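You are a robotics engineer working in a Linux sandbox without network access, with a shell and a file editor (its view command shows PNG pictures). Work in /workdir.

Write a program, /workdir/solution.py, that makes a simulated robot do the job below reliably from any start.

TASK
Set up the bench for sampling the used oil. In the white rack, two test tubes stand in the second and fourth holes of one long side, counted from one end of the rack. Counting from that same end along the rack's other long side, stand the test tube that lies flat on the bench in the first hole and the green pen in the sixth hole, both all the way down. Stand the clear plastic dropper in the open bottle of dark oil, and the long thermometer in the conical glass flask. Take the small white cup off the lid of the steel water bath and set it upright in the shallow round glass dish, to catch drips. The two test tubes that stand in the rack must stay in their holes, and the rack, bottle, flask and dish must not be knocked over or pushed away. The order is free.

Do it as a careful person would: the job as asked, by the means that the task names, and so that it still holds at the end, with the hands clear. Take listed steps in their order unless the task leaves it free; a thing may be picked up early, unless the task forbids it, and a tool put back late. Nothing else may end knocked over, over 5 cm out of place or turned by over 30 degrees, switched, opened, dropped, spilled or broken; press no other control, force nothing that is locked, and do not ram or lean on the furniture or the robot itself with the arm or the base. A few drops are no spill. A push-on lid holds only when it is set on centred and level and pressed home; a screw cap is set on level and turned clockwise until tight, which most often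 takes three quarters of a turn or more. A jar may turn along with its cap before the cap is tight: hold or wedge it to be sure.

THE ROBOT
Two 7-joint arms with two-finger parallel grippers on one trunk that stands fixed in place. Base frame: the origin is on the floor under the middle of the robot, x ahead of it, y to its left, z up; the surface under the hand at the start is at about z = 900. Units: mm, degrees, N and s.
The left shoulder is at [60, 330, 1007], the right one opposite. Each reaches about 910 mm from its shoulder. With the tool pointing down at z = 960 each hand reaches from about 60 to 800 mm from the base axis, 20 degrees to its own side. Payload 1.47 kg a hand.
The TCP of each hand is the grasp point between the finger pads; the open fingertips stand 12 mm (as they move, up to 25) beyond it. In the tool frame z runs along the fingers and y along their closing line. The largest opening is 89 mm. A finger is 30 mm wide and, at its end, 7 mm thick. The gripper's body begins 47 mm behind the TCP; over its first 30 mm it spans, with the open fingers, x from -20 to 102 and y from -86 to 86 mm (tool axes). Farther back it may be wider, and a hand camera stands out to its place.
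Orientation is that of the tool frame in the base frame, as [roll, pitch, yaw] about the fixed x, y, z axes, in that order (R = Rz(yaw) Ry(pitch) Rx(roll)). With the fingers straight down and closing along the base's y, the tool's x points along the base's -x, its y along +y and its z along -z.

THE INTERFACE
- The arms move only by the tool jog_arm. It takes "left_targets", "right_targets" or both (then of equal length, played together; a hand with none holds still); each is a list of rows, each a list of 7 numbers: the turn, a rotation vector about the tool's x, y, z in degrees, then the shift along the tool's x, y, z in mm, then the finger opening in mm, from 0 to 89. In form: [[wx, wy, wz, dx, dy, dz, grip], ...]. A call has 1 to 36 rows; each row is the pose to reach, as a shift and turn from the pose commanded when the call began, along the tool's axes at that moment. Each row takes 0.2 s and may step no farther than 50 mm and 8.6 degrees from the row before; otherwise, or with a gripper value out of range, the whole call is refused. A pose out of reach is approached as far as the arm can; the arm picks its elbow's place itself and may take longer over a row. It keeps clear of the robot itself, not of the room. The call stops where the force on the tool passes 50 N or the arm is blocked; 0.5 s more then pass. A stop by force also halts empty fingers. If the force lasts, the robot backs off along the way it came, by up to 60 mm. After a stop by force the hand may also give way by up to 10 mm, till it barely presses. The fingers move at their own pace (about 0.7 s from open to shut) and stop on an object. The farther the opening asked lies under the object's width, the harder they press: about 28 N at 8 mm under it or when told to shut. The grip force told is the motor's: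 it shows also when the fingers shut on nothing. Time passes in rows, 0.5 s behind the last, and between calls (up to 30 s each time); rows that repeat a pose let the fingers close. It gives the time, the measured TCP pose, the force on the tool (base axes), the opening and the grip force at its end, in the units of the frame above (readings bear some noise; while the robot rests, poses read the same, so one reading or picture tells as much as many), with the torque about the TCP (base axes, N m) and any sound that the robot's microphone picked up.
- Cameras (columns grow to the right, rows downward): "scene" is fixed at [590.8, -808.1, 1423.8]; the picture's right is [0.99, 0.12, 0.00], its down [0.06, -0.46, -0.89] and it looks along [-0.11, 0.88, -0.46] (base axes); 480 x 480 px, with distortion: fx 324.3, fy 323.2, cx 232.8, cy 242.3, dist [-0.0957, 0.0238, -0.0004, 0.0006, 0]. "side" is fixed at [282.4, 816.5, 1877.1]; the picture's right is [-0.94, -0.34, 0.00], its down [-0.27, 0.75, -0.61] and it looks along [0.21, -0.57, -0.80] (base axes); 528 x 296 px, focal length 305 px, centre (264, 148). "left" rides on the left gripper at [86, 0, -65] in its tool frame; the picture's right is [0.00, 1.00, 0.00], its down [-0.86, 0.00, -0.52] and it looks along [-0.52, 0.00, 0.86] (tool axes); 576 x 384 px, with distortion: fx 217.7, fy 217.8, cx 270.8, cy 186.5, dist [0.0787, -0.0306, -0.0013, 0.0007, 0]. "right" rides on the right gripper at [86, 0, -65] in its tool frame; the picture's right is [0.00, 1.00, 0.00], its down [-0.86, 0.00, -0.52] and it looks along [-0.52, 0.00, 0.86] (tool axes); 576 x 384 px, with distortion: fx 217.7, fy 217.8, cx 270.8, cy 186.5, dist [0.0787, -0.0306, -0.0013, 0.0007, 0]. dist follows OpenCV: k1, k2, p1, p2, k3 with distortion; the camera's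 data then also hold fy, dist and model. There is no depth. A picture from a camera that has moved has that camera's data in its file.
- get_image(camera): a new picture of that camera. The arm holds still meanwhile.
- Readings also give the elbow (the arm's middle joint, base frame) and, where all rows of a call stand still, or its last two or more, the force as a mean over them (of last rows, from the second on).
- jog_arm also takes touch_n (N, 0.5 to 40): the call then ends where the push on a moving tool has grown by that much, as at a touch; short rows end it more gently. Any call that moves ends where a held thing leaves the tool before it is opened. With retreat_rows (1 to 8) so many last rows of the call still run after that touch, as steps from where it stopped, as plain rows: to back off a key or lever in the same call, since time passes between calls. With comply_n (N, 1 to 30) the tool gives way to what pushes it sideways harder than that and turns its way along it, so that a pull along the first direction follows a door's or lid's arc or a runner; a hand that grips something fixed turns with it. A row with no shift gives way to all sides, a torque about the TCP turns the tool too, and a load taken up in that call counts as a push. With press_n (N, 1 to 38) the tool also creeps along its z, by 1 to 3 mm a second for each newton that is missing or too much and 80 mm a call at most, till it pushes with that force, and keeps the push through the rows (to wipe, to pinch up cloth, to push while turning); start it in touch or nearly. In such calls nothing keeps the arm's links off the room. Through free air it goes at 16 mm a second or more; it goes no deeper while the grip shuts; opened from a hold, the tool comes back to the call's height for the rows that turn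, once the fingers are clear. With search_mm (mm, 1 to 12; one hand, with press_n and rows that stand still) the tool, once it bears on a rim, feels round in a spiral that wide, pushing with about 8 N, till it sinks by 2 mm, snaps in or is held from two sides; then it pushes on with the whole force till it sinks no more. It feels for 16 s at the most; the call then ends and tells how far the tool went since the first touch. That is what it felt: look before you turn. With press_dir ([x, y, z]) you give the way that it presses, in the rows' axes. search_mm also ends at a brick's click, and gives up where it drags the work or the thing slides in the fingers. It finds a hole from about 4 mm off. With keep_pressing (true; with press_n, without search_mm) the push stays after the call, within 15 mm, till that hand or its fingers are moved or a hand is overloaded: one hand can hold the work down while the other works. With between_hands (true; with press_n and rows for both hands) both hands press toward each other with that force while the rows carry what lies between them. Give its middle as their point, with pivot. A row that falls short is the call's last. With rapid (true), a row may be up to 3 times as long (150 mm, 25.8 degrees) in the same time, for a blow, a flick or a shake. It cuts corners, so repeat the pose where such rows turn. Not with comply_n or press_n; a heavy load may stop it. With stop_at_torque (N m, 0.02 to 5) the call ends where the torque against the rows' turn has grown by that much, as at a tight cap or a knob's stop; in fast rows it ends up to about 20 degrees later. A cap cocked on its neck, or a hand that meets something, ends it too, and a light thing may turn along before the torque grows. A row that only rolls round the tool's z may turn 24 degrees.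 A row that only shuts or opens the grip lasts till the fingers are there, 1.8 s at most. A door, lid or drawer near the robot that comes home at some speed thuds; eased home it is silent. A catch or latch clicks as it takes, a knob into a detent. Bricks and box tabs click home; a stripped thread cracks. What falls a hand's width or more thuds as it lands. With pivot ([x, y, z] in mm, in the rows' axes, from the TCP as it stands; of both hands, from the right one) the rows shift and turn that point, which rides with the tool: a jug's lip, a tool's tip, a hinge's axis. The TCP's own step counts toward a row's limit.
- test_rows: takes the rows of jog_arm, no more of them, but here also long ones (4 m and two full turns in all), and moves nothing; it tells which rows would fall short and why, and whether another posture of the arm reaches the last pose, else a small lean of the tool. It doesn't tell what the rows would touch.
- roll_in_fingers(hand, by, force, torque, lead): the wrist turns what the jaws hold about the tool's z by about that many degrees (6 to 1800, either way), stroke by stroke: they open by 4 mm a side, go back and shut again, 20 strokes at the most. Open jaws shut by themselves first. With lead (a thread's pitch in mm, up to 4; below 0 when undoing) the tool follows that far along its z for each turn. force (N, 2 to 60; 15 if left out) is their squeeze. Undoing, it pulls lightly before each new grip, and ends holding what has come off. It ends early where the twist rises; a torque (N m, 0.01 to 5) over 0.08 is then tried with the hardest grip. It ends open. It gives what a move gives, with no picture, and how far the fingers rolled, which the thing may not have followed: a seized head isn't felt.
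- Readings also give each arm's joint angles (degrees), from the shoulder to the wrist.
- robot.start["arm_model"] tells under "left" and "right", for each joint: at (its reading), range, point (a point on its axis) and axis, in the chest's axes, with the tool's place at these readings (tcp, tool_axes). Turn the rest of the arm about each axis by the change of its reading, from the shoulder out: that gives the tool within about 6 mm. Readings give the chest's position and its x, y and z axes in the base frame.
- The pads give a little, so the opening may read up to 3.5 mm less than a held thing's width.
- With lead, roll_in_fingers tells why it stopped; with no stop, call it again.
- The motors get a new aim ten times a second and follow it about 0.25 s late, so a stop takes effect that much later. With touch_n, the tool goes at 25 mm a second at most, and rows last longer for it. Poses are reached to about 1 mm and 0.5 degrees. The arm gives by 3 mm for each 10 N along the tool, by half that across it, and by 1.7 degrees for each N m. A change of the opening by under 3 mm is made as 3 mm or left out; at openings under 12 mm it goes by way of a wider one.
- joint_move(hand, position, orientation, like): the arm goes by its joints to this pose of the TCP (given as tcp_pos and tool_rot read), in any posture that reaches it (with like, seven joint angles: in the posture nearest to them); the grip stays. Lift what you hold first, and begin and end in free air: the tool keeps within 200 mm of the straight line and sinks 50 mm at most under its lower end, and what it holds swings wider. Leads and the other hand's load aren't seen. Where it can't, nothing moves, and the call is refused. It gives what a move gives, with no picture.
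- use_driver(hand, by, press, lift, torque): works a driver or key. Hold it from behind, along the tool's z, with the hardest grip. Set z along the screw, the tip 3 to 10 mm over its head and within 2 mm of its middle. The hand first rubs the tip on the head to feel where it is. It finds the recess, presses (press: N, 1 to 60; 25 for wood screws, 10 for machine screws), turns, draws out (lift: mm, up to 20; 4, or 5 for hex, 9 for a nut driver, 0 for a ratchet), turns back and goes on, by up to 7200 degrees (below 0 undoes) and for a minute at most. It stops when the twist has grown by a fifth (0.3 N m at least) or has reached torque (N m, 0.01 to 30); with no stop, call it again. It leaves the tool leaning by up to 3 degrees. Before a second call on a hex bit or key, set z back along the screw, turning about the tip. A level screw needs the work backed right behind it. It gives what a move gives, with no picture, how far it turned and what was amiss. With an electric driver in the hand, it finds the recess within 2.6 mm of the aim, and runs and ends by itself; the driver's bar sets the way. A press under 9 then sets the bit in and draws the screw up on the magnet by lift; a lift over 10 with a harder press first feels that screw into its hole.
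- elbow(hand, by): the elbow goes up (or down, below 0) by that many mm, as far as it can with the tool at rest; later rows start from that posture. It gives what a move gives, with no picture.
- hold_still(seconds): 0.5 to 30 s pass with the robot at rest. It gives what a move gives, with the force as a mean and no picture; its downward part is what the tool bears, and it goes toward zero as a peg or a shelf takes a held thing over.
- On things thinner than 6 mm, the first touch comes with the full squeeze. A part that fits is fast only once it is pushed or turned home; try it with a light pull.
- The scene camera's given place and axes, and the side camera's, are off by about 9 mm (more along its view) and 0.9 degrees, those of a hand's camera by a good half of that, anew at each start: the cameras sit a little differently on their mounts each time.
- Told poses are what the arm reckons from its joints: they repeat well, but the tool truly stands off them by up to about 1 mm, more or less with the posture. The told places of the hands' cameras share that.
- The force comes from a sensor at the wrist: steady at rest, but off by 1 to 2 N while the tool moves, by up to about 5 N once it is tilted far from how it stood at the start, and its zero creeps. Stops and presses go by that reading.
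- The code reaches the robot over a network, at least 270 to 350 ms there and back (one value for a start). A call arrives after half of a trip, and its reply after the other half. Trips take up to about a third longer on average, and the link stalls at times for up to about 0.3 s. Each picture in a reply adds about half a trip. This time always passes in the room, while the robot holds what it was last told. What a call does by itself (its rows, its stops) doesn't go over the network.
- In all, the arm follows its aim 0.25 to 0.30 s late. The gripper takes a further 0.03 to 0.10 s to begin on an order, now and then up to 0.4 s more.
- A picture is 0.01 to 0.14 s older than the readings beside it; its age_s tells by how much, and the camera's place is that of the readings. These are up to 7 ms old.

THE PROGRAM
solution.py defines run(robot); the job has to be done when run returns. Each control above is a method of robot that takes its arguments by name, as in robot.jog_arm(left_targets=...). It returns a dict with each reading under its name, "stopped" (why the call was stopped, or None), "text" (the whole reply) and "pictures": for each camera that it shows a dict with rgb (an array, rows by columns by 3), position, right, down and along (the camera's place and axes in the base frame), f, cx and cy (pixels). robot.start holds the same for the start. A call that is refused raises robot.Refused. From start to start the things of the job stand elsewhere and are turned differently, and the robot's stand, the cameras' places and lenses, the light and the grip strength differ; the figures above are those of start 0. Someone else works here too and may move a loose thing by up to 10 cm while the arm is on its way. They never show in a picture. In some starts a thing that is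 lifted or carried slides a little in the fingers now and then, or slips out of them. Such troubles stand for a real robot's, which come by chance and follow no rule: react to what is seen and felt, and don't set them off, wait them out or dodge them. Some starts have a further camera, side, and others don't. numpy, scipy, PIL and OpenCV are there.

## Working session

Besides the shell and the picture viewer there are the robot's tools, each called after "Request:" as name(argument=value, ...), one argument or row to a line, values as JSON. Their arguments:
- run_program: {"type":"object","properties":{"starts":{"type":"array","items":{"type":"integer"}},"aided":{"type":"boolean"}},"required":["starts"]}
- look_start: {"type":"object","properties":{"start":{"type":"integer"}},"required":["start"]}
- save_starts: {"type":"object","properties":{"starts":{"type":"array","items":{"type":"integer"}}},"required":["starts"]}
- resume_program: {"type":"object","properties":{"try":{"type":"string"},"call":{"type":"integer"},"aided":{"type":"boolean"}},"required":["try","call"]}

Start 0 reads:
time: 0.0
left_tcp_pos: [298.3, 117.1, 1303.7]
left_tool_rot: [180.0, 0.0, 180.0]
left_wrist_force: [0.0, 0.0, 0.0]
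left_moment: [0.0, 0.0, 0.0]
left_gripper_width: 88.7
left_finger_force: 0.1
left_joint angles: [33.0, -11.6, 6.5, 69.8, 1.5, 121.7, -139.8]
left_elbow: [50.0, 328.9, 1304.9]
right_tcp_pos: [343.9, -187.9, 1236.1]
right_tool_rot: [-180.0, 0.0, -180.0]
right_wrist_force: [0.0, 0.0, 0.0]
right_moment: [0.0, 0.0, 0.0]
right_gripper_width: 88.7
right_finger_force: 0.1
right_joint angles: [74.0, -26.6, -29.2, 92.0, -13.5, 111.0, -137.5]
right_elbow: [60.0, -424.1, 1290.1]
chest position: [-0.1, -0.1, 1007.1]
chest axes: [[1.0, -0.0002, 0.0], [0.0002, 1.0, 0.0], [0.0, 0.0, 1.0]]
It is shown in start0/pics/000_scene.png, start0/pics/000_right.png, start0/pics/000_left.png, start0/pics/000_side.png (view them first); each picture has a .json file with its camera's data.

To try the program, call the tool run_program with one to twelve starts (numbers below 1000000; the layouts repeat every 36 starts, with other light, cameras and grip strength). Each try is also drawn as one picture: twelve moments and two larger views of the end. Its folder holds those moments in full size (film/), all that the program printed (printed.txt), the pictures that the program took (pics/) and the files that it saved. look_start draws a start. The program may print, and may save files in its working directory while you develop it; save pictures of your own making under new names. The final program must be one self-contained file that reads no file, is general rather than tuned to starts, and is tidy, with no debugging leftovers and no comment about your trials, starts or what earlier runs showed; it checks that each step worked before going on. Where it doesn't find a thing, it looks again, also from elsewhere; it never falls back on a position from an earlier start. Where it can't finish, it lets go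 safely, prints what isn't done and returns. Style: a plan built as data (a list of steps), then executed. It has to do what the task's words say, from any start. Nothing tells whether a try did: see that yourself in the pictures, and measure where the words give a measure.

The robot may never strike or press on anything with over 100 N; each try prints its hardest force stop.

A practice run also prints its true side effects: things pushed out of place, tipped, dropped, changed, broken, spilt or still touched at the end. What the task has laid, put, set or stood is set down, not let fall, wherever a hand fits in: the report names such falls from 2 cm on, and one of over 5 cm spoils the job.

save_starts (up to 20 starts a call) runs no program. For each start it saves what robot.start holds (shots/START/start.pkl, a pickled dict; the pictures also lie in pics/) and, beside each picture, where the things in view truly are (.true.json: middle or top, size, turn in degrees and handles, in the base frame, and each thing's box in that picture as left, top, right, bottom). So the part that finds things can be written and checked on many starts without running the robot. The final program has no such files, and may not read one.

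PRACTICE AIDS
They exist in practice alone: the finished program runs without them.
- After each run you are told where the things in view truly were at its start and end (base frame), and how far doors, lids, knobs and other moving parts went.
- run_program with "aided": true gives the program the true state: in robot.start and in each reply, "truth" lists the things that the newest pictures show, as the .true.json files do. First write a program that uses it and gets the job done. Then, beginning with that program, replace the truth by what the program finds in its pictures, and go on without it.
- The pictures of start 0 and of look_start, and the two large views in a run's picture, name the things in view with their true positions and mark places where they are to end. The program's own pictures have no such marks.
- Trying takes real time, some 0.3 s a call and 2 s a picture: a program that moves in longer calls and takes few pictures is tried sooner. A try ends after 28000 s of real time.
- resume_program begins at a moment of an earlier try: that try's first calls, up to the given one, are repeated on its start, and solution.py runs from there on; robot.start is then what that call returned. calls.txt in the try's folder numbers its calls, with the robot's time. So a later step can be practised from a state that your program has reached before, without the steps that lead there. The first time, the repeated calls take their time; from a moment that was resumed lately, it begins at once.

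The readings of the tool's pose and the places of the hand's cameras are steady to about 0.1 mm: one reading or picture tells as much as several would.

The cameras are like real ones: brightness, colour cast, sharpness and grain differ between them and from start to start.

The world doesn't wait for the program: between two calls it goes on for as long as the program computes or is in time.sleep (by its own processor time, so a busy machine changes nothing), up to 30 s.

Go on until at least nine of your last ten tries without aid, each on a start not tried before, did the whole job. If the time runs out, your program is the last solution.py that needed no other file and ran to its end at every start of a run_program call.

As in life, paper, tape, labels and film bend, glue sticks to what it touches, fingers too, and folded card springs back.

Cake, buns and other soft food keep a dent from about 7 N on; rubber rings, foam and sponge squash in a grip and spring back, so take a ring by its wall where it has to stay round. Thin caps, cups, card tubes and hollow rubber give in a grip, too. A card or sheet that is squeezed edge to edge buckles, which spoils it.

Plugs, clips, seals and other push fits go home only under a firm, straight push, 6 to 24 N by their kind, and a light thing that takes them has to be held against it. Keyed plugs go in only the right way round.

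```bash
cd /workdir; ls -laR . | head -50; nproc; free -g; python3 -c "import numpy, scipy, cv2, PIL; print(numpy.__version__, scipy.__version__, cv2.__version__, PIL.__version__)"; python3 --version; pip list 2>/dev/null
```

```text
.:
total 16
drwxr-xr-x  4 agent agent 4096 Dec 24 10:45 .
drwxr-xr-x 22 root  root  4096 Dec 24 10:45 ..
drwxr-xr-x  2 agent agent 4096 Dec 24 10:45 pics
drwxr-xr-x  3 agent agent 4096 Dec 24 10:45 start0

./pics:
total 8
drwxr-xr-x 2 agent agent 4096 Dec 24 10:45 .
drwxr-xr-x 4 agent agent 4096 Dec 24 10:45 ..

./start0:
total 12
drwxr-xr-x 3 agent agent 4096 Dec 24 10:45 .
drwxr-xr-x 4 agent agent 4096 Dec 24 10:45 ..
drwxr-xr-x 2 agent agent 4096 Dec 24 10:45 pics

./start0/pics:
total 1284
drwxr-xr-x 2 agent agent   4096 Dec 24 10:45 .
drwxr-xr-x 3 agent agent   4096 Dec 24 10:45 ..
-rw-r--r-- 1 agent agent    272 Jan  1  1970 000_left.json
-rw-r--r-- 1 agent agent 349416 Jan  1  1970 000_left.png
-rw-r--r-- 1 agent agent    275 Jan  1  1970 000_right.json
-rw-r--r-- 1 agent agent 313959 Jan  1  1970 000_right.png
-rw-r--r-- 1 agent agent    275 Jan  1  1970 000_scene.json
-rw-r--r-- 1 agent agent 379663 Jan  1  1970 000_scene.png
-rw-r--r-- 1 agent agent    197 Jan  1  1970 000_side.json
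-rw-r--r-- 1 agent agent 240506 Jan  1  1970 000_side.png
2
               total        used        free      shared  buff/cache   available
Mem:               3           0           3           0           0           3
Swap:              0           0           0
2.3.5 1.16.1 4.12.0 12.3.0
Python 3.13.15
```

View /workdir/start0/pics/000_scene.png

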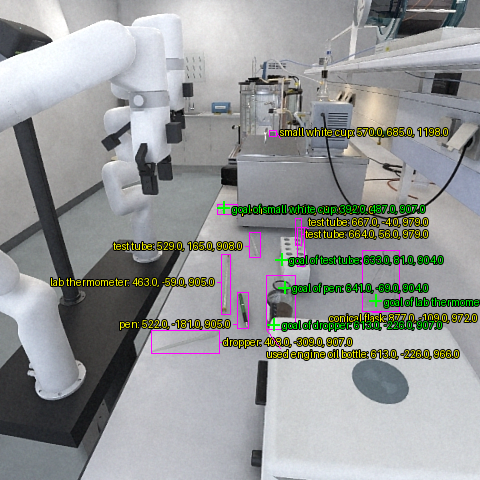

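View /workdir/start0/pics/000_right.png

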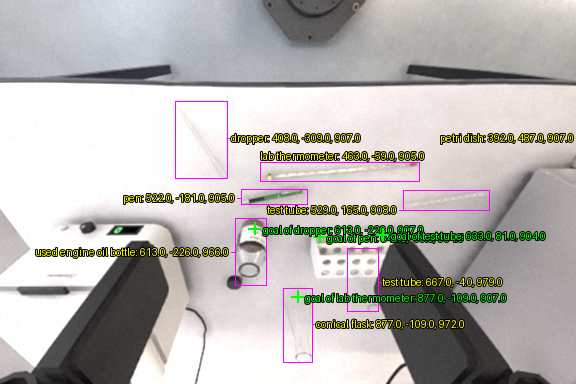

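View /workdir/start0/pics/000_left.png

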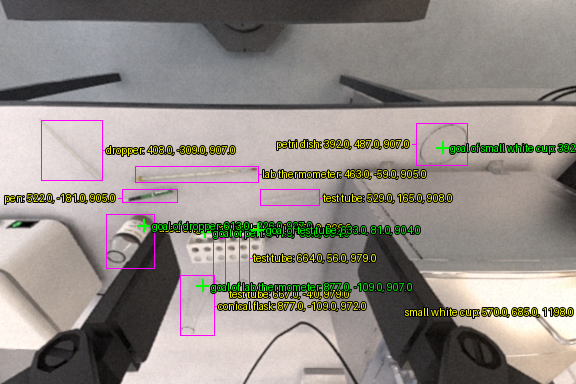

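View /workdir/start0/pics/000_side.png

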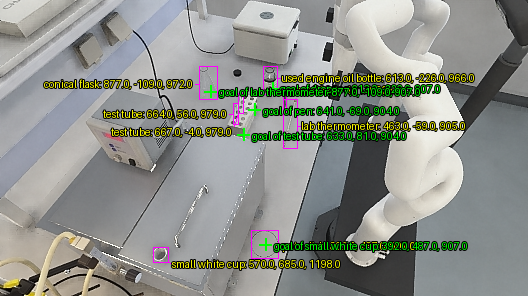

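Request:
save_starts(
  starts=[0,1,2,3,4,5,6,7,8,9,10,11,12,13,14,15,16,17,18,19],
)

```text
shots/0: start.pkl, pics/000_scene.true.json, pics/000_right.true.json, pics/000_left.true.json, pics/000_side.true.json
shots/1: start.pkl, pics/000_scene.true.json, pics/000_right.true.json, pics/000_left.true.json, pics/000_side.true.json
shots/2: start.pkl, pics/000_scene.true.json, pics/000_right.true.json, pics/000_left.true.json, pics/000_side.true.json
shots/3: start.pkl, pics/000_scene.true.json, pics/000_right.true.json, pics/000_left.true.json, pics/000_side.true.json
shots/4: start.pkl, pics/000_scene.true.json, pics/000_right.true.json, pics/000_left.true.json, pics/000_side.true.json
shots/5: start.pkl, pics/000_scene.true.json, pics/000_right.true.json, pics/000_left.true.json, pics/000_side.true.json
shots/6: start.pkl, pics/000_scene.true.json, pics/000_right.true.json, pics/000_left.true.json, pics/000_side.true.json
shots/7: start.pkl, pics/000_scene.true.json, pics/000_right.true.json, pics/000_left.true.json, pics/000_side.true.json
shots/8: start.pkl, pics/000_scene.true.json, pics/000_right.true.json, pics/000_left.true.json, pics/000_side.true.json
shots/9: start.pkl, pics/000_scene.true.json, pics/000_right.true.json, pics/000_left.true.json, pics/000_side.true.json
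shots/10: start.pkl, pics/000_scene.true.json, pics/000_right.true.json, pics/000_left.true.json, pics/000_side.true.json
start 11: the simulator could not run this start; take another
shots/12: start.pkl, pics/000_scene.true.json, pics/000_right.true.json, pics/000_left.true.json, pics/000_side.true.json
shots/13: start.pkl, pics/000_scene.true.json, pics/000_right.true.json, pics/000_left.true.json, pics/000_side.true.json
shots/14: start.pkl, pics/000_scene.true.json, pics/000_right.true.json, pics/000_left.true.json, pics/000_side.true.json
shots/15: start.pkl, pics/000_scene.true.json, pics/000_right.true.json, pics/000_left.true.json, pics/000_side.true.json
shots/16: start.pkl, pics/000_scene.true.json, pics/000_right.true.json, pics/000_left.true.json, pics/000_side.true.json
shots/17: start.pkl, pics/000_scene.true.json, pics/000_right.true.json, pics/000_left.true.json, pics/000_side.true.json
shots/18: start.pkl, pics/000_scene.true.json, pics/000_right.true.json, pics/000_left.true.json, pics/000_side.true.json
shots/19: start.pkl, pics/000_scene.true.json, pics/000_right.true.json, pics/000_left.true.json, pics/000_side.true.json
```

```bash
cd /workdir; cat start0/pics/*.json; ls -R shots | head -40
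```

```text
{"position": [212.9, 117.3, 1368.2], "right": [-0.0007, 1.0, -0.0002], "down": [0.8558, 0.0007, 0.5173], "along": [0.5173, 0.0001, -0.8558], "f": 217.7, "cx": 270.8, "cy": 186.5, "fy": 217.8, "dist": [0.0787, -0.0306, -0.0013, 0.0007, 0], "model": "radial", "age_s": 0.02}{"position": [257.9, -188.2, 1299.3], "right": [-0.0007, 1.0, -0.0006], "down": [0.8558, 0.0009, 0.5174], "along": [0.5174, -0.0002, -0.8558], "f": 217.7, "cx": 270.8, "cy": 186.5, "fy": 217.8, "dist": [0.0787, -0.0306, -0.0013, 0.0007, 0], "model": "radial", "age_s": 0.021}{"position": [590.8, -808.1, 1423.8], "right": [0.9928, 0.1199, 0.0], "down": [0.0557, -0.4612, -0.8855], "along": [-0.1062, 0.8791, -0.4646], "f": 324.3, "cx": 232.8, "cy": 242.3, "fy": 323.2, "dist": [-0.0957, 0.0238, -0.0004, 0.0006, 0], "model": "radial", "age_s": 0.051}{"position": [282.4, 816.5, 1877.1], "right": [-0.9407, -0.3391, 0.0], "down": [-0.2698, 0.7484, -0.6058], "along": [0.2055, -0.5699, -0.7956], "f": 304.7, "cx": 264.0, "cy": 148.0, "age_s": 0.061}shots:
0
1
10
12
13
14
15
16
17
18
19
2
3
4
5
6
7
8
9

shots/0:
pics
start.pkl

shots/0/pics:
000_left.json
000_left.png
000_left.true.json
000_right.json
000_right.png
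000_right.true.json
000_scene.json
000_scene.png
000_scene.true.json
000_side.json
000_side.png
000_side.true.json

shots/1:
```

Request:
save_starts(
  starts=[20,21,22,23,24,25,26,27,28,29,30,31,32,33,34,35,47],
)

```text
shots/20: start.pkl, pics/000_scene.true.json, pics/000_right.true.json, pics/000_left.true.json, pics/000_side.true.json
shots/21: start.pkl, pics/000_scene.true.json, pics/000_right.true.json, pics/000_left.true.json, pics/000_side.true.json
shots/22: start.pkl, pics/000_scene.true.json, pics/000_right.true.json, pics/000_left.true.json, pics/000_side.true.json
shots/23: start.pkl, pics/000_scene.true.json, pics/000_right.true.json, pics/000_left.true.json, pics/000_side.true.json
shots/24: start.pkl, pics/000_scene.true.json, pics/000_right.true.json, pics/000_left.true.json, pics/000_side.true.json
shots/25: start.pkl, pics/000_scene.true.json, pics/000_right.true.json, pics/000_left.true.json, pics/000_side.true.json
shots/26: start.pkl, pics/000_scene.true.json, pics/000_right.true.json, pics/000_left.true.json, pics/000_side.true.json
shots/27: start.pkl, pics/000_scene.true.json, pics/000_right.true.json, pics/000_left.true.json, pics/000_side.true.json
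shots/28: start.pkl, pics/000_scene.true.json, pics/000_right.true.json, pics/000_left.true.json, pics/000_side.true.json
shots/29: start.pkl, pics/000_scene.true.json, pics/000_right.true.json, pics/000_left.true.json, pics/000_side.true.json
shots/30: start.pkl, pics/000_scene.true.json, pics/000_right.true.json, pics/000_left.true.json, pics/000_side.true.json
shots/31: start.pkl, pics/000_scene.true.json, pics/000_right.true.json, pics/000_left.true.json, pics/000_side.true.json
shots/32: start.pkl, pics/000_scene.true.json, pics/000_right.true.json, pics/000_left.true.json, pics/000_side.true.json
shots/33: start.pkl, pics/000_scene.true.json, pics/000_right.true.json, pics/000_left.true.json, pics/000_side.true.json
shots/34: start.pkl, pics/000_scene.true.json, pics/000_right.true.json, pics/000_left.true.json, pics/000_side.true.json
shots/35: start.pkl, pics/000_scene.true.json, pics/000_right.true.json, pics/000_left.true.json, pics/000_side.true.json
start 47: the simulator could not run this start; take another
```

```bash
cd /workdir; for c in scene right left side; do echo $c; cat shots/0/pics/000_$c.true.json; echo; done; python3 -c "
import pickle
d=pickle.load(open('shots/0/start.pkl','rb'))
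for k,v in d.items():
    if k!='pictures': print(k, v)
for k,v in d['pictures'].items(): print(k, {a:(b if a!='rgb' else b.shape) for a,b in v.items()})
"
```

```text
scene
{"time_s": 0.0, "things": [{"name": "pen", "centre": [522.0, -181.0, 905.0], "size": [142.0, 12.0, 10.0], "yaw": -77.0, "tilt": 0, "foot_top_z": [900.0, 910.0], "box": [237, 292, 248, 328]}, {"name": "rk", "top": [641.0, -69.0, 904.0], "size": [4.0, 4.0], "yaw": -87.0}, {"name": "dropper", "centre": [408.0, -309.0, 907.0], "size": [155.0, 13.0, 14.0], "yaw": -153.0, "tilt": 0, "foot_top_z": [900.0, 914.0], "box": [151, 330, 219, 353]}, {"name": "used engine oil bottle", "centre": [613.0, -226.0, 966.0], "size": [62.0, 62.0, 133.0], "yaw": -131.0, "tilt": 0, "foot_top_z": [900.0, 1033.0], "box": [266, 275, 295, 329]}, {"name": "lab thermometer", "centre": [463.0, -59.0, 905.0], "size": [300.0, 11.0, 11.0], "yaw": -84.0, "tilt": 0, "foot_top_z": [900.0, 911.0], "box": [221, 254, 230, 314]}, {"name": "conical flask", "centre": [877.0, -109.0, 972.0], "size": [84.0, 84.0, 145.0], "yaw": 174.0, "tilt": 0, "foot_top_z": [900.0, 1045.0], "box": [362, 250, 399, 311]}, {"name": "test tube", "centre": [529.0, 165.0, 908.0], "size": [150.0, 17.0, 17.0], "yaw": 103.0, "tilt": 0, "foot_top_z": [900.0, 917.0], "box": [249, 232, 260, 257]}, {"name": "rk", "top": [633.0, 81.0, 904.0], "size": [4.0, 4.0], "yaw": -87.0}, {"name": "small white cup", "centre": [570.0, 685.0, 1198.0], "size": [30.0, 29.0, 21.0], "yaw": -90.0, "tilt": 0, "foot_top_z": [1187.0, 1208.0], "box": [269, 130, 276, 136]}, {"name": "petri dish", "centre": [392.0, 487.0, 907.0], "size": [88.0, 88.0, 14.0], "yaw": -115.0, "tilt": 0, "foot_top_z": [900.0, 914.0], "box": [217, 204, 237, 214]}, {"name": "test tube", "centre": [664.0, 56.0, 979.0], "size":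 [150.0, 17.0, 17.0], "yaw": 147.0, "tilt": 92, "foot_top_z": [903.0, 1054.0], "box": [295, 218, 301, 245]}, {"name": "test tube", "centre": [667.0, -4.0, 979.0], "size": [150.0, 17.0, 17.0], "yaw": 147.0, "tilt": 92, "foot_top_z": [903.0, 1054.0], "box": [297, 227, 304, 266]}]}
right
{"time_s": 0.0, "things": [{"name": "pen", "centre": [522.0, -181.0, 905.0], "size": [142.0, 12.0, 10.0], "yaw": -77.0, "tilt": 0, "foot_top_z": [900.0, 910.0], "box": [241, 189, 307, 204]}, {"name": "rk", "top": [641.0, -69.0, 904.0], "size": [4.0, 4.0], "yaw": -87.0}, {"name": "dropper", "centre": [408.0, -309.0, 907.0], "size": [155.0, 13.0, 14.0], "yaw": -153.0, "tilt": 0, "foot_top_z": [900.0, 914.0], "box": [175, 101, 227, 178]}, {"name": "used engine oil bottle", "centre": [613.0, -226.0, 966.0], "size": [62.0, 62.0, 133.0], "yaw": -131.0, "tilt": 0, "foot_top_z": [900.0, 1033.0], "box": [235, 218, 266, 285]}, {"name": "lab thermometer", "centre": [463.0, -59.0, 905.0], "size": [300.0, 11.0, 11.0], "yaw": -84.0, "tilt": 0, "foot_top_z": [900.0, 911.0], "box": [260, 162, 419, 181]}, {"name": "conical flask", "centre": [877.0, -109.0, 972.0], "size": [84.0, 84.0, 145.0], "yaw": 174.0, "tilt": 0, "foot_top_z": [900.0, 1045.0], "box": [283, 288, 312, 362]}, {"name": "test tube", "centre": [529.0, 165.0, 908.0], "size": [150.0, 17.0, 17.0], "yaw": 103.0, "tilt": 0, "foot_top_z": [900.0, 917.0], "box": [403, 190, 489, 210]}, {"name": "rk", "top": [633.0, 81.0, 904.0], "size": [4.0, 4.0], "yaw": -87.0}, {"name": "small white cup", "centre": [570.0, 685.0, 1198.0], "size": [30.0, 29.0, 21.0], "yaw": -90.0, "tilt": 0, "foot_top_z": [1187.0, 1208.0]}, {"name": "petri dish", "centre": [392.0, 487.0, 907.0], "size": [88.0, 88.0, 14.0], "yaw": -115.0, "tilt": 0, "foot_top_z": [900.0, 914.0], "box":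 [611, 110, 637, 161]}, {"name": "test tube", "centre": [664.0, 56.0, 979.0], "size": [150.0, 17.0, 17.0], "yaw": 147.0, "tilt": 92, "foot_top_z": [903.0, 1054.0]}, {"name": "test tube", "centre": [667.0, -4.0, 979.0], "size": [150.0, 17.0, 17.0], "yaw": 147.0, "tilt": 92, "foot_top_z": [903.0, 1054.0], "box": [347, 248, 378, 311]}]}
left
{"time_s": 0.0, "things": [{"name": "pen", "centre": [522.0, -181.0, 905.0], "size": [142.0, 12.0, 10.0], "yaw": -77.0, "tilt": 0, "foot_top_z": [900.0, 910.0], "box": [122, 189, 177, 202]}, {"name": "rk", "top": [641.0, -69.0, 904.0], "size": [4.0, 4.0], "yaw": -87.0}, {"name": "dropper", "centre": [408.0, -309.0, 907.0], "size": [155.0, 13.0, 14.0], "yaw": -153.0, "tilt": 0, "foot_top_z": [900.0, 914.0], "box": [41, 120, 102, 180]}, {"name": "used engine oil bottle", "centre": [613.0, -226.0, 966.0], "size": [62.0, 62.0, 133.0], "yaw": -131.0, "tilt": 0, "foot_top_z": [900.0, 1033.0], "box": [106, 214, 154, 268]}, {"name": "lab thermometer", "centre": [463.0, -59.0, 905.0], "size": [300.0, 11.0, 11.0], "yaw": -84.0, "tilt": 0, "foot_top_z": [900.0, 911.0], "box": [135, 166, 258, 182]}, {"name": "conical flask", "centre": [877.0, -109.0, 972.0], "size": [84.0, 84.0, 145.0], "yaw": 174.0, "tilt": 0, "foot_top_z": [900.0, 1045.0], "box": [180, 275, 214, 335]}, {"name": "test tube", "centre": [529.0, 165.0, 908.0], "size": [150.0, 17.0, 17.0], "yaw": 103.0, "tilt": 0, "foot_top_z": [900.0, 917.0], "box": [260, 189, 319, 205]}, {"name": "rk", "top": [633.0, 81.0, 904.0], "size": [4.0, 4.0], "yaw": -87.0}, {"name": "small white cup", "centre": [570.0, 685.0, 1198.0], "size": [30.0, 29.0, 21.0], "yaw": -90.0, "tilt": 0, "foot_top_z": [1187.0, 1208.0], "box": [606, 301, 620, 329]}, {"name": "petri dish", "centre": [392.0, 487.0, 907.0], "size":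 [88.0, 88.0, 14.0], "yaw": -115.0, "tilt": 0, "foot_top_z": [900.0, 914.0], "box": [416, 123, 467, 165]}, {"name": "test tube", "centre": [664.0, 56.0, 979.0], "size": [150.0, 17.0, 17.0], "yaw": 147.0, "tilt": 92, "foot_top_z": [903.0, 1054.0], "box": [239, 236, 249, 285]}, {"name": "test tube", "centre": [667.0, -4.0, 979.0], "size": [150.0, 17.0, 17.0], "yaw": 147.0, "tilt": 92, "foot_top_z": [903.0, 1054.0], "box": [213, 238, 225, 286]}]}
side
{"time_s": 0.0, "things": [{"name": "pen", "centre": [522.0, -181.0, 905.0], "size": [142.0, 12.0, 10.0], "yaw": -77.0, "tilt": 0, "foot_top_z": [900.0, 910.0], "box": [283, 90, 286, 111]}, {"name": "rk", "top": [641.0, -69.0, 904.0], "size": [4.0, 4.0], "yaw": -87.0}, {"name": "dropper", "centre": [408.0, -309.0, 907.0], "size": [155.0, 13.0, 14.0], "yaw": -153.0, "tilt": 0, "foot_top_z": [900.0, 914.0]}, {"name": "used engine oil bottle", "centre": [613.0, -226.0, 966.0], "size": [62.0, 62.0, 133.0], "yaw": -131.0, "tilt": 0, "foot_top_z": [900.0, 1033.0], "box": [263, 66, 277, 94]}, {"name": "lab thermometer", "centre": [463.0, -59.0, 905.0], "size": [300.0, 11.0, 11.0], "yaw": -84.0, "tilt": 0, "foot_top_z": [900.0, 911.0], "box": [283, 99, 297, 148]}, {"name": "conical flask", "centre": [877.0, -109.0, 972.0], "size": [84.0, 84.0, 145.0], "yaw": 174.0, "tilt": 0, "foot_top_z": [900.0, 1045.0], "box": [199, 66, 217, 99]}, {"name": "test tube", "centre": [529.0, 165.0, 908.0], "size": [150.0, 17.0, 17.0], "yaw": 103.0, "tilt": 0, "foot_top_z": [900.0, 917.0]}, {"name": "rk", "top": [633.0, 81.0, 904.0], "size": [4.0, 4.0], "yaw": -87.0}, {"name": "small white cup", "centre": [570.0, 685.0, 1198.0], "size": [30.0, 29.0, 21.0], "yaw": -90.0, "tilt": 0, "foot_top_z": [1187.0, 1208.0], "box": [153, 247, 168, 262]}, {"name": "petri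 dish", "centre": [392.0, 487.0, 907.0], "size": [88.0, 88.0, 14.0], "yaw": -115.0, "tilt": 0, "foot_top_z": [900.0, 914.0], "box": [251, 230, 278, 258]}, {"name": "test tube", "centre": [664.0, 56.0, 979.0], "size": [150.0, 17.0, 17.0], "yaw": 147.0, "tilt": 92, "foot_top_z": [903.0, 1054.0], "box": [233, 103, 238, 124]}, {"name": "test tube", "centre": [667.0, -4.0, 979.0], "size": [150.0, 17.0, 17.0], "yaw": 147.0, "tilt": 92, "foot_top_z": [903.0, 1054.0], "box": [238, 93, 243, 113]}]}
stopped None
text time: 0.0
left_tcp_pos: [298.3, 117.1, 1303.7]
left_tool_rot: [180.0, 0.0, 180.0]
left_wrist_force: [0.0, 0.0, 0.0]
left_moment: [0.0, 0.0, 0.0]
left_gripper_width: 88.7
left_finger_force: 0.1
left_joint angles: [33.0, -11.6, 6.5, 69.8, 1.5, 121.7, -139.8]
left_elbow: [50.0, 328.9, 1304.9]
right_tcp_pos: [343.9, -187.9, 1236.1]
right_tool_rot: [-180.0, 0.0, -180.0]
right_wrist_force: [0.0, 0.0, 0.0]
right_moment: [0.0, 0.0, 0.0]
right_gripper_width: 88.7
right_finger_force: 0.1
right_joint angles: [74.0, -26.6, -29.2, 92.0, -13.5, 111.0, -137.5]
right_elbow: [60.0, -424.1, 1290.1]
chest position: [-0.1, -0.1, 1007.1]
chest axes: [[1.0, -0.0002, 0.0], [0.0002, 1.0, 0.0], [0.0, 0.0, 1.0]]
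time 0.0
left_tcp_pos [298.3, 117.1, 1303.7]
left_tool_rot [180.0, 0.0, 180.0]
left_wrist_force [0.0, 0.0, 0.0]
left_moment [0.0, 0.0, 0.0]
left_gripper_width 88.7
left_finger_force 0.1
left_joint angles [33.0, -11.6, 6.5, 69.8, 1.5, 121.7, -139.8]
left_elbow [50.0, 328.9, 1304.9]
right_tcp_pos [343.9, -187.9, 1236.1]
right_tool_rot [-180.0, 0.0, -180.0]
right_wrist_force [0.0, 0.0, 0.0]
right_moment [0.0, 0.0, 0.0]
right_gripper_width 88.7
right_finger_force 0.1
right_joint angles [74.0, -26.6, -29.2, 92.0, -13.5, 111.0, -137.5]
right_elbow [60.0, -424.1, 1290.1]
chest position [-0.1, -0.1, 1007.1]
chest axes [[1.0, -0.0002, 0.0], [0.0002, 1.0, 0.0], [0.0, 0.0, 1.0]]
arm_model {'left': {'at': [33.0, -11.61, 6.49, 69.79, 1.53, 121.74, -139.82], 'range': [[-175.0, 175.0], [-116.0, 118.0], [-175.0, 175.0], [-3.0, 181.0], [-175.0, 175.0], [-95.0, 178.0], [-175.0, 175.0]], 'point': [[60.0, 330.0, 0.0], [60.0, 330.0, 0.0], [10.5, 362.1, 287.0], [50.2, 329.3, 297.5], [240.3, 166.1, 543.5], [240.3, 166.1, 543.5], [298.4, 117.1, 446.5]], 'axis': [[0.0, 0.0, -1.0], [0.5446, 0.8387, 0.0], [0.1688, -0.1096, -0.9795], [0.634, 0.773, 0.0228], [-0.6499, 0.5486, -0.526], [0.645, 0.7642, 0.0001], [0.0, -0.0002, 1.0]], 'slides': [False, False, False, False, False, False, False], 'tcp': [298.4, 117.1, 296.7], 'tool_axes': [[-1.0, -0.0003, 0.0], [-0.0003, 1.0, 0.0002], [0.0, 0.0002, -1.0]]}, 'right': {'at': [74.03, -26.55, -29.21, 92.0, -13.54, 111.04, -137.48], 'range': [[-175.0, 175.0], [-116.0, 118.0], [-175.0, 175.0], [-3.0, 181.0], [-175.0, 175.0], [-95.0, 178.0], [-175.0, 175.0]], 'point': [[60.0, -330.0, 0.0], [60.0, -330.0, 0.0], [24.0, -455.9, 262.1], [59.9, -423.6, 282.6], [287.8, -239.1, 475.8], [287.8, -239.1, 475.8], [343.8, -187.7, 378.8]], 'axis': [[0.0, 0.0, 1.0], [-0.9614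, 0.2752, 0.0], [-0.123, -0.4298, 0.8945], [-0.719, 0.6598, 0.2181], [0.6879, 0.631, 0.3588], [-0.6759, 0.737, -0.0004], [0.0001, -0.0004, -1.0]], 'slides': [False, False, False, False, False, False, False], 'tcp': [343.8, -187.8, 229.0], 'tool_axes': [[-1.0, -0.0001, -0.0001], [-0.0001, 1.0, -0.0004], [0.0001, -0.0004, -1.0]]}}
scene {'position': array([ 590.8, -808.1, 1423.8]), 'right': array([0.9928, 0.1199, 0.    ]), 'down': array([ 0.0557, -0.4612, -0.8855]), 'along': array([-0.1062,  0.8791, -0.4646]), 'f': 324.3, 'cx': 232.8, 'cy': 242.3, 'fy': 323.2, 'dist': array([-0.0957,  0.0238, -0.0004,  0.0006,  0.    ]), 'model': 'radial', 'age_s': 0.051, 'rgb': (480, 480, 3)}
right {'position': array([ 257.9, -188.2, 1299.3]), 'right': array([-7.e-04,  1.e+00, -6.e-04]), 'down': array([0.8558, 0.0009, 0.5174]), 'along': array([ 5.174e-01, -2.000e-04, -8.558e-01]), 'f': 217.7, 'cx': 270.8, 'cy': 186.5, 'fy': 217.8, 'dist': array([ 0.0787, -0.0306, -0.0013,  0.0007,  0.    ]), 'model': 'radial', 'age_s': 0.021, 'rgb': (384, 576, 3)}
left {'position': array([ 212.9,  117.3, 1368.2]), 'right': array([-7.e-04,  1.e+00, -2.e-04]), 'down': array([8.558e-01, 7.000e-04, 5.173e-01]), 'along': array([ 5.173e-01,  1.000e-04, -8.558e-01]), 'f': 217.7, 'cx': 270.8, 'cy': 186.5, 'fy': 217.8, 'dist': array([ 0.0787, -0.0306, -0.0013,  0.0007,  0.    ]), 'model': 'radial', 'age_s': 0.02, 'rgb': (384, 576, 3)}
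side {'position': array([ 282.4,  816.5, 1877.1]), 'right': array([-0.9407, -0.3391,  0.    ]), 'down': array([-0.2698,  0.7484, -0.6058]), 'along': array([ 0.2055, -0.5699, -0.7956]), 'f': 304.7, 'cx': 264.0, 'cy': 148.0, 'age_s': 0.061, 'rgb': (296, 528, 3)}
```

```bash
cd /workdir; mkdir -p dev; cat > dev/tab.py <<'E'
import json,pickle,glob,os,numpy as np
for s in sorted(int(x) for x in os.listdir('shots')):
    if not os.path.exists(f'shots/{s}/start.pkl'): continue
    d=pickle.load(open(f'shots/{s}/start.pkl','rb'))
    th={}
    for f in glob.glob(f'shots/{s}/pics/*.true.json'):
        for t in json.load(open(f))['things']:
            th[(t['name'],tuple(t.get('centre',t.get('top'))))]=t
    print('==',s,list(d['pictures']),'L',d['left_tcp_pos'],d['left_tool_rot'],'R',d['right_tcp_pos'],d['right_tool_rot'],'chest',d['chest position'],'scene',d['pictures']['scene']['position'])
    print('   ',' | '.join(f"{k[0][:8]} {[int(x) for x in k[1]]} y{t['yaw']:.0f}" for k,t in sorted(th.items())))
E
python3 dev/tab.py
```

```text
== 0 ['scene', 'right', 'left', 'side'] L [298.3, 117.1, 1303.7] [180.0, 0.0, 180.0] R [343.9, -187.9, 1236.1] [-180.0, 0.0, -180.0] chest [-0.1, -0.1, 1007.1] scene [ 590.8 -808.1 1423.8]
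    conical  [877, -109, 972] y174 | dropper [408, -309, 907] y-153 | lab ther [463, -59, 905] y-84 | pen [522, -181, 905] y-77 | petri di [392, 487, 907] y-115 | rk [633, 81, 904] y-87 | rk [641, -69, 904] y-87 | small wh [570, 685, 1198] y-90 | test tub [529, 165, 908] y103 | test tub [664, 56, 979] y147 | test tub [667, -4, 979] y147 | used eng [613, -226, 966] y-131
== 1 ['scene', 'right', 'left', 'side'] L [369.6, 130.6, 1235.6] [179.9, -0.1, 179.9] R [261.2, -185.4, 1299.0] [-179.9, 0.0, 179.9] chest [-0.1, 0.0, 1006.9] scene [ 852.8 -775.6 1357.6]Traceback (most recent call last):
  File "/workdir/dev/tab.py", line 10, in <module>
    print('   ',' | '.join(f"{k[0][:8]} {[int(x) for x in k[1]]} y{t['yaw']:.0f}" for k,t in sorted(th.items())))
                ~~~~~~~~~~^^^^^^^^^^^^^^^^^^^^^^^^^^^^^^^^^^^^^^^^^^^^^^^^^^^^^^^^^^^^^^^^^^^^^^^^^^^^^^^^^^^^^^
  File "/workdir/dev/tab.py", line 10, in <genexpr>
    print('   ',' | '.join(f"{k[0][:8]} {[int(x) for x in k[1]]} y{t['yaw']:.0f}" for k,t in sorted(th.items())))
                                                                   ~^^^^^^^
KeyError: 'yaw'
```

```bash
cd /workdir; python3 -c "
from PIL import Image
ims=[Image.open(f'shots/0/pics/000_{c}.png') for c in ['scene','right','left','side']]
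ims[0].resize((1200,1200),Image.LANCZOS).save('dev/a.png')
ims[1].resize((1440,960),Image.LANCZOS).save('dev/b.png')
ims[2].resize((1440,960),Image.LANCZOS).save('dev/c.png')
"
```

```text
(no output)
```

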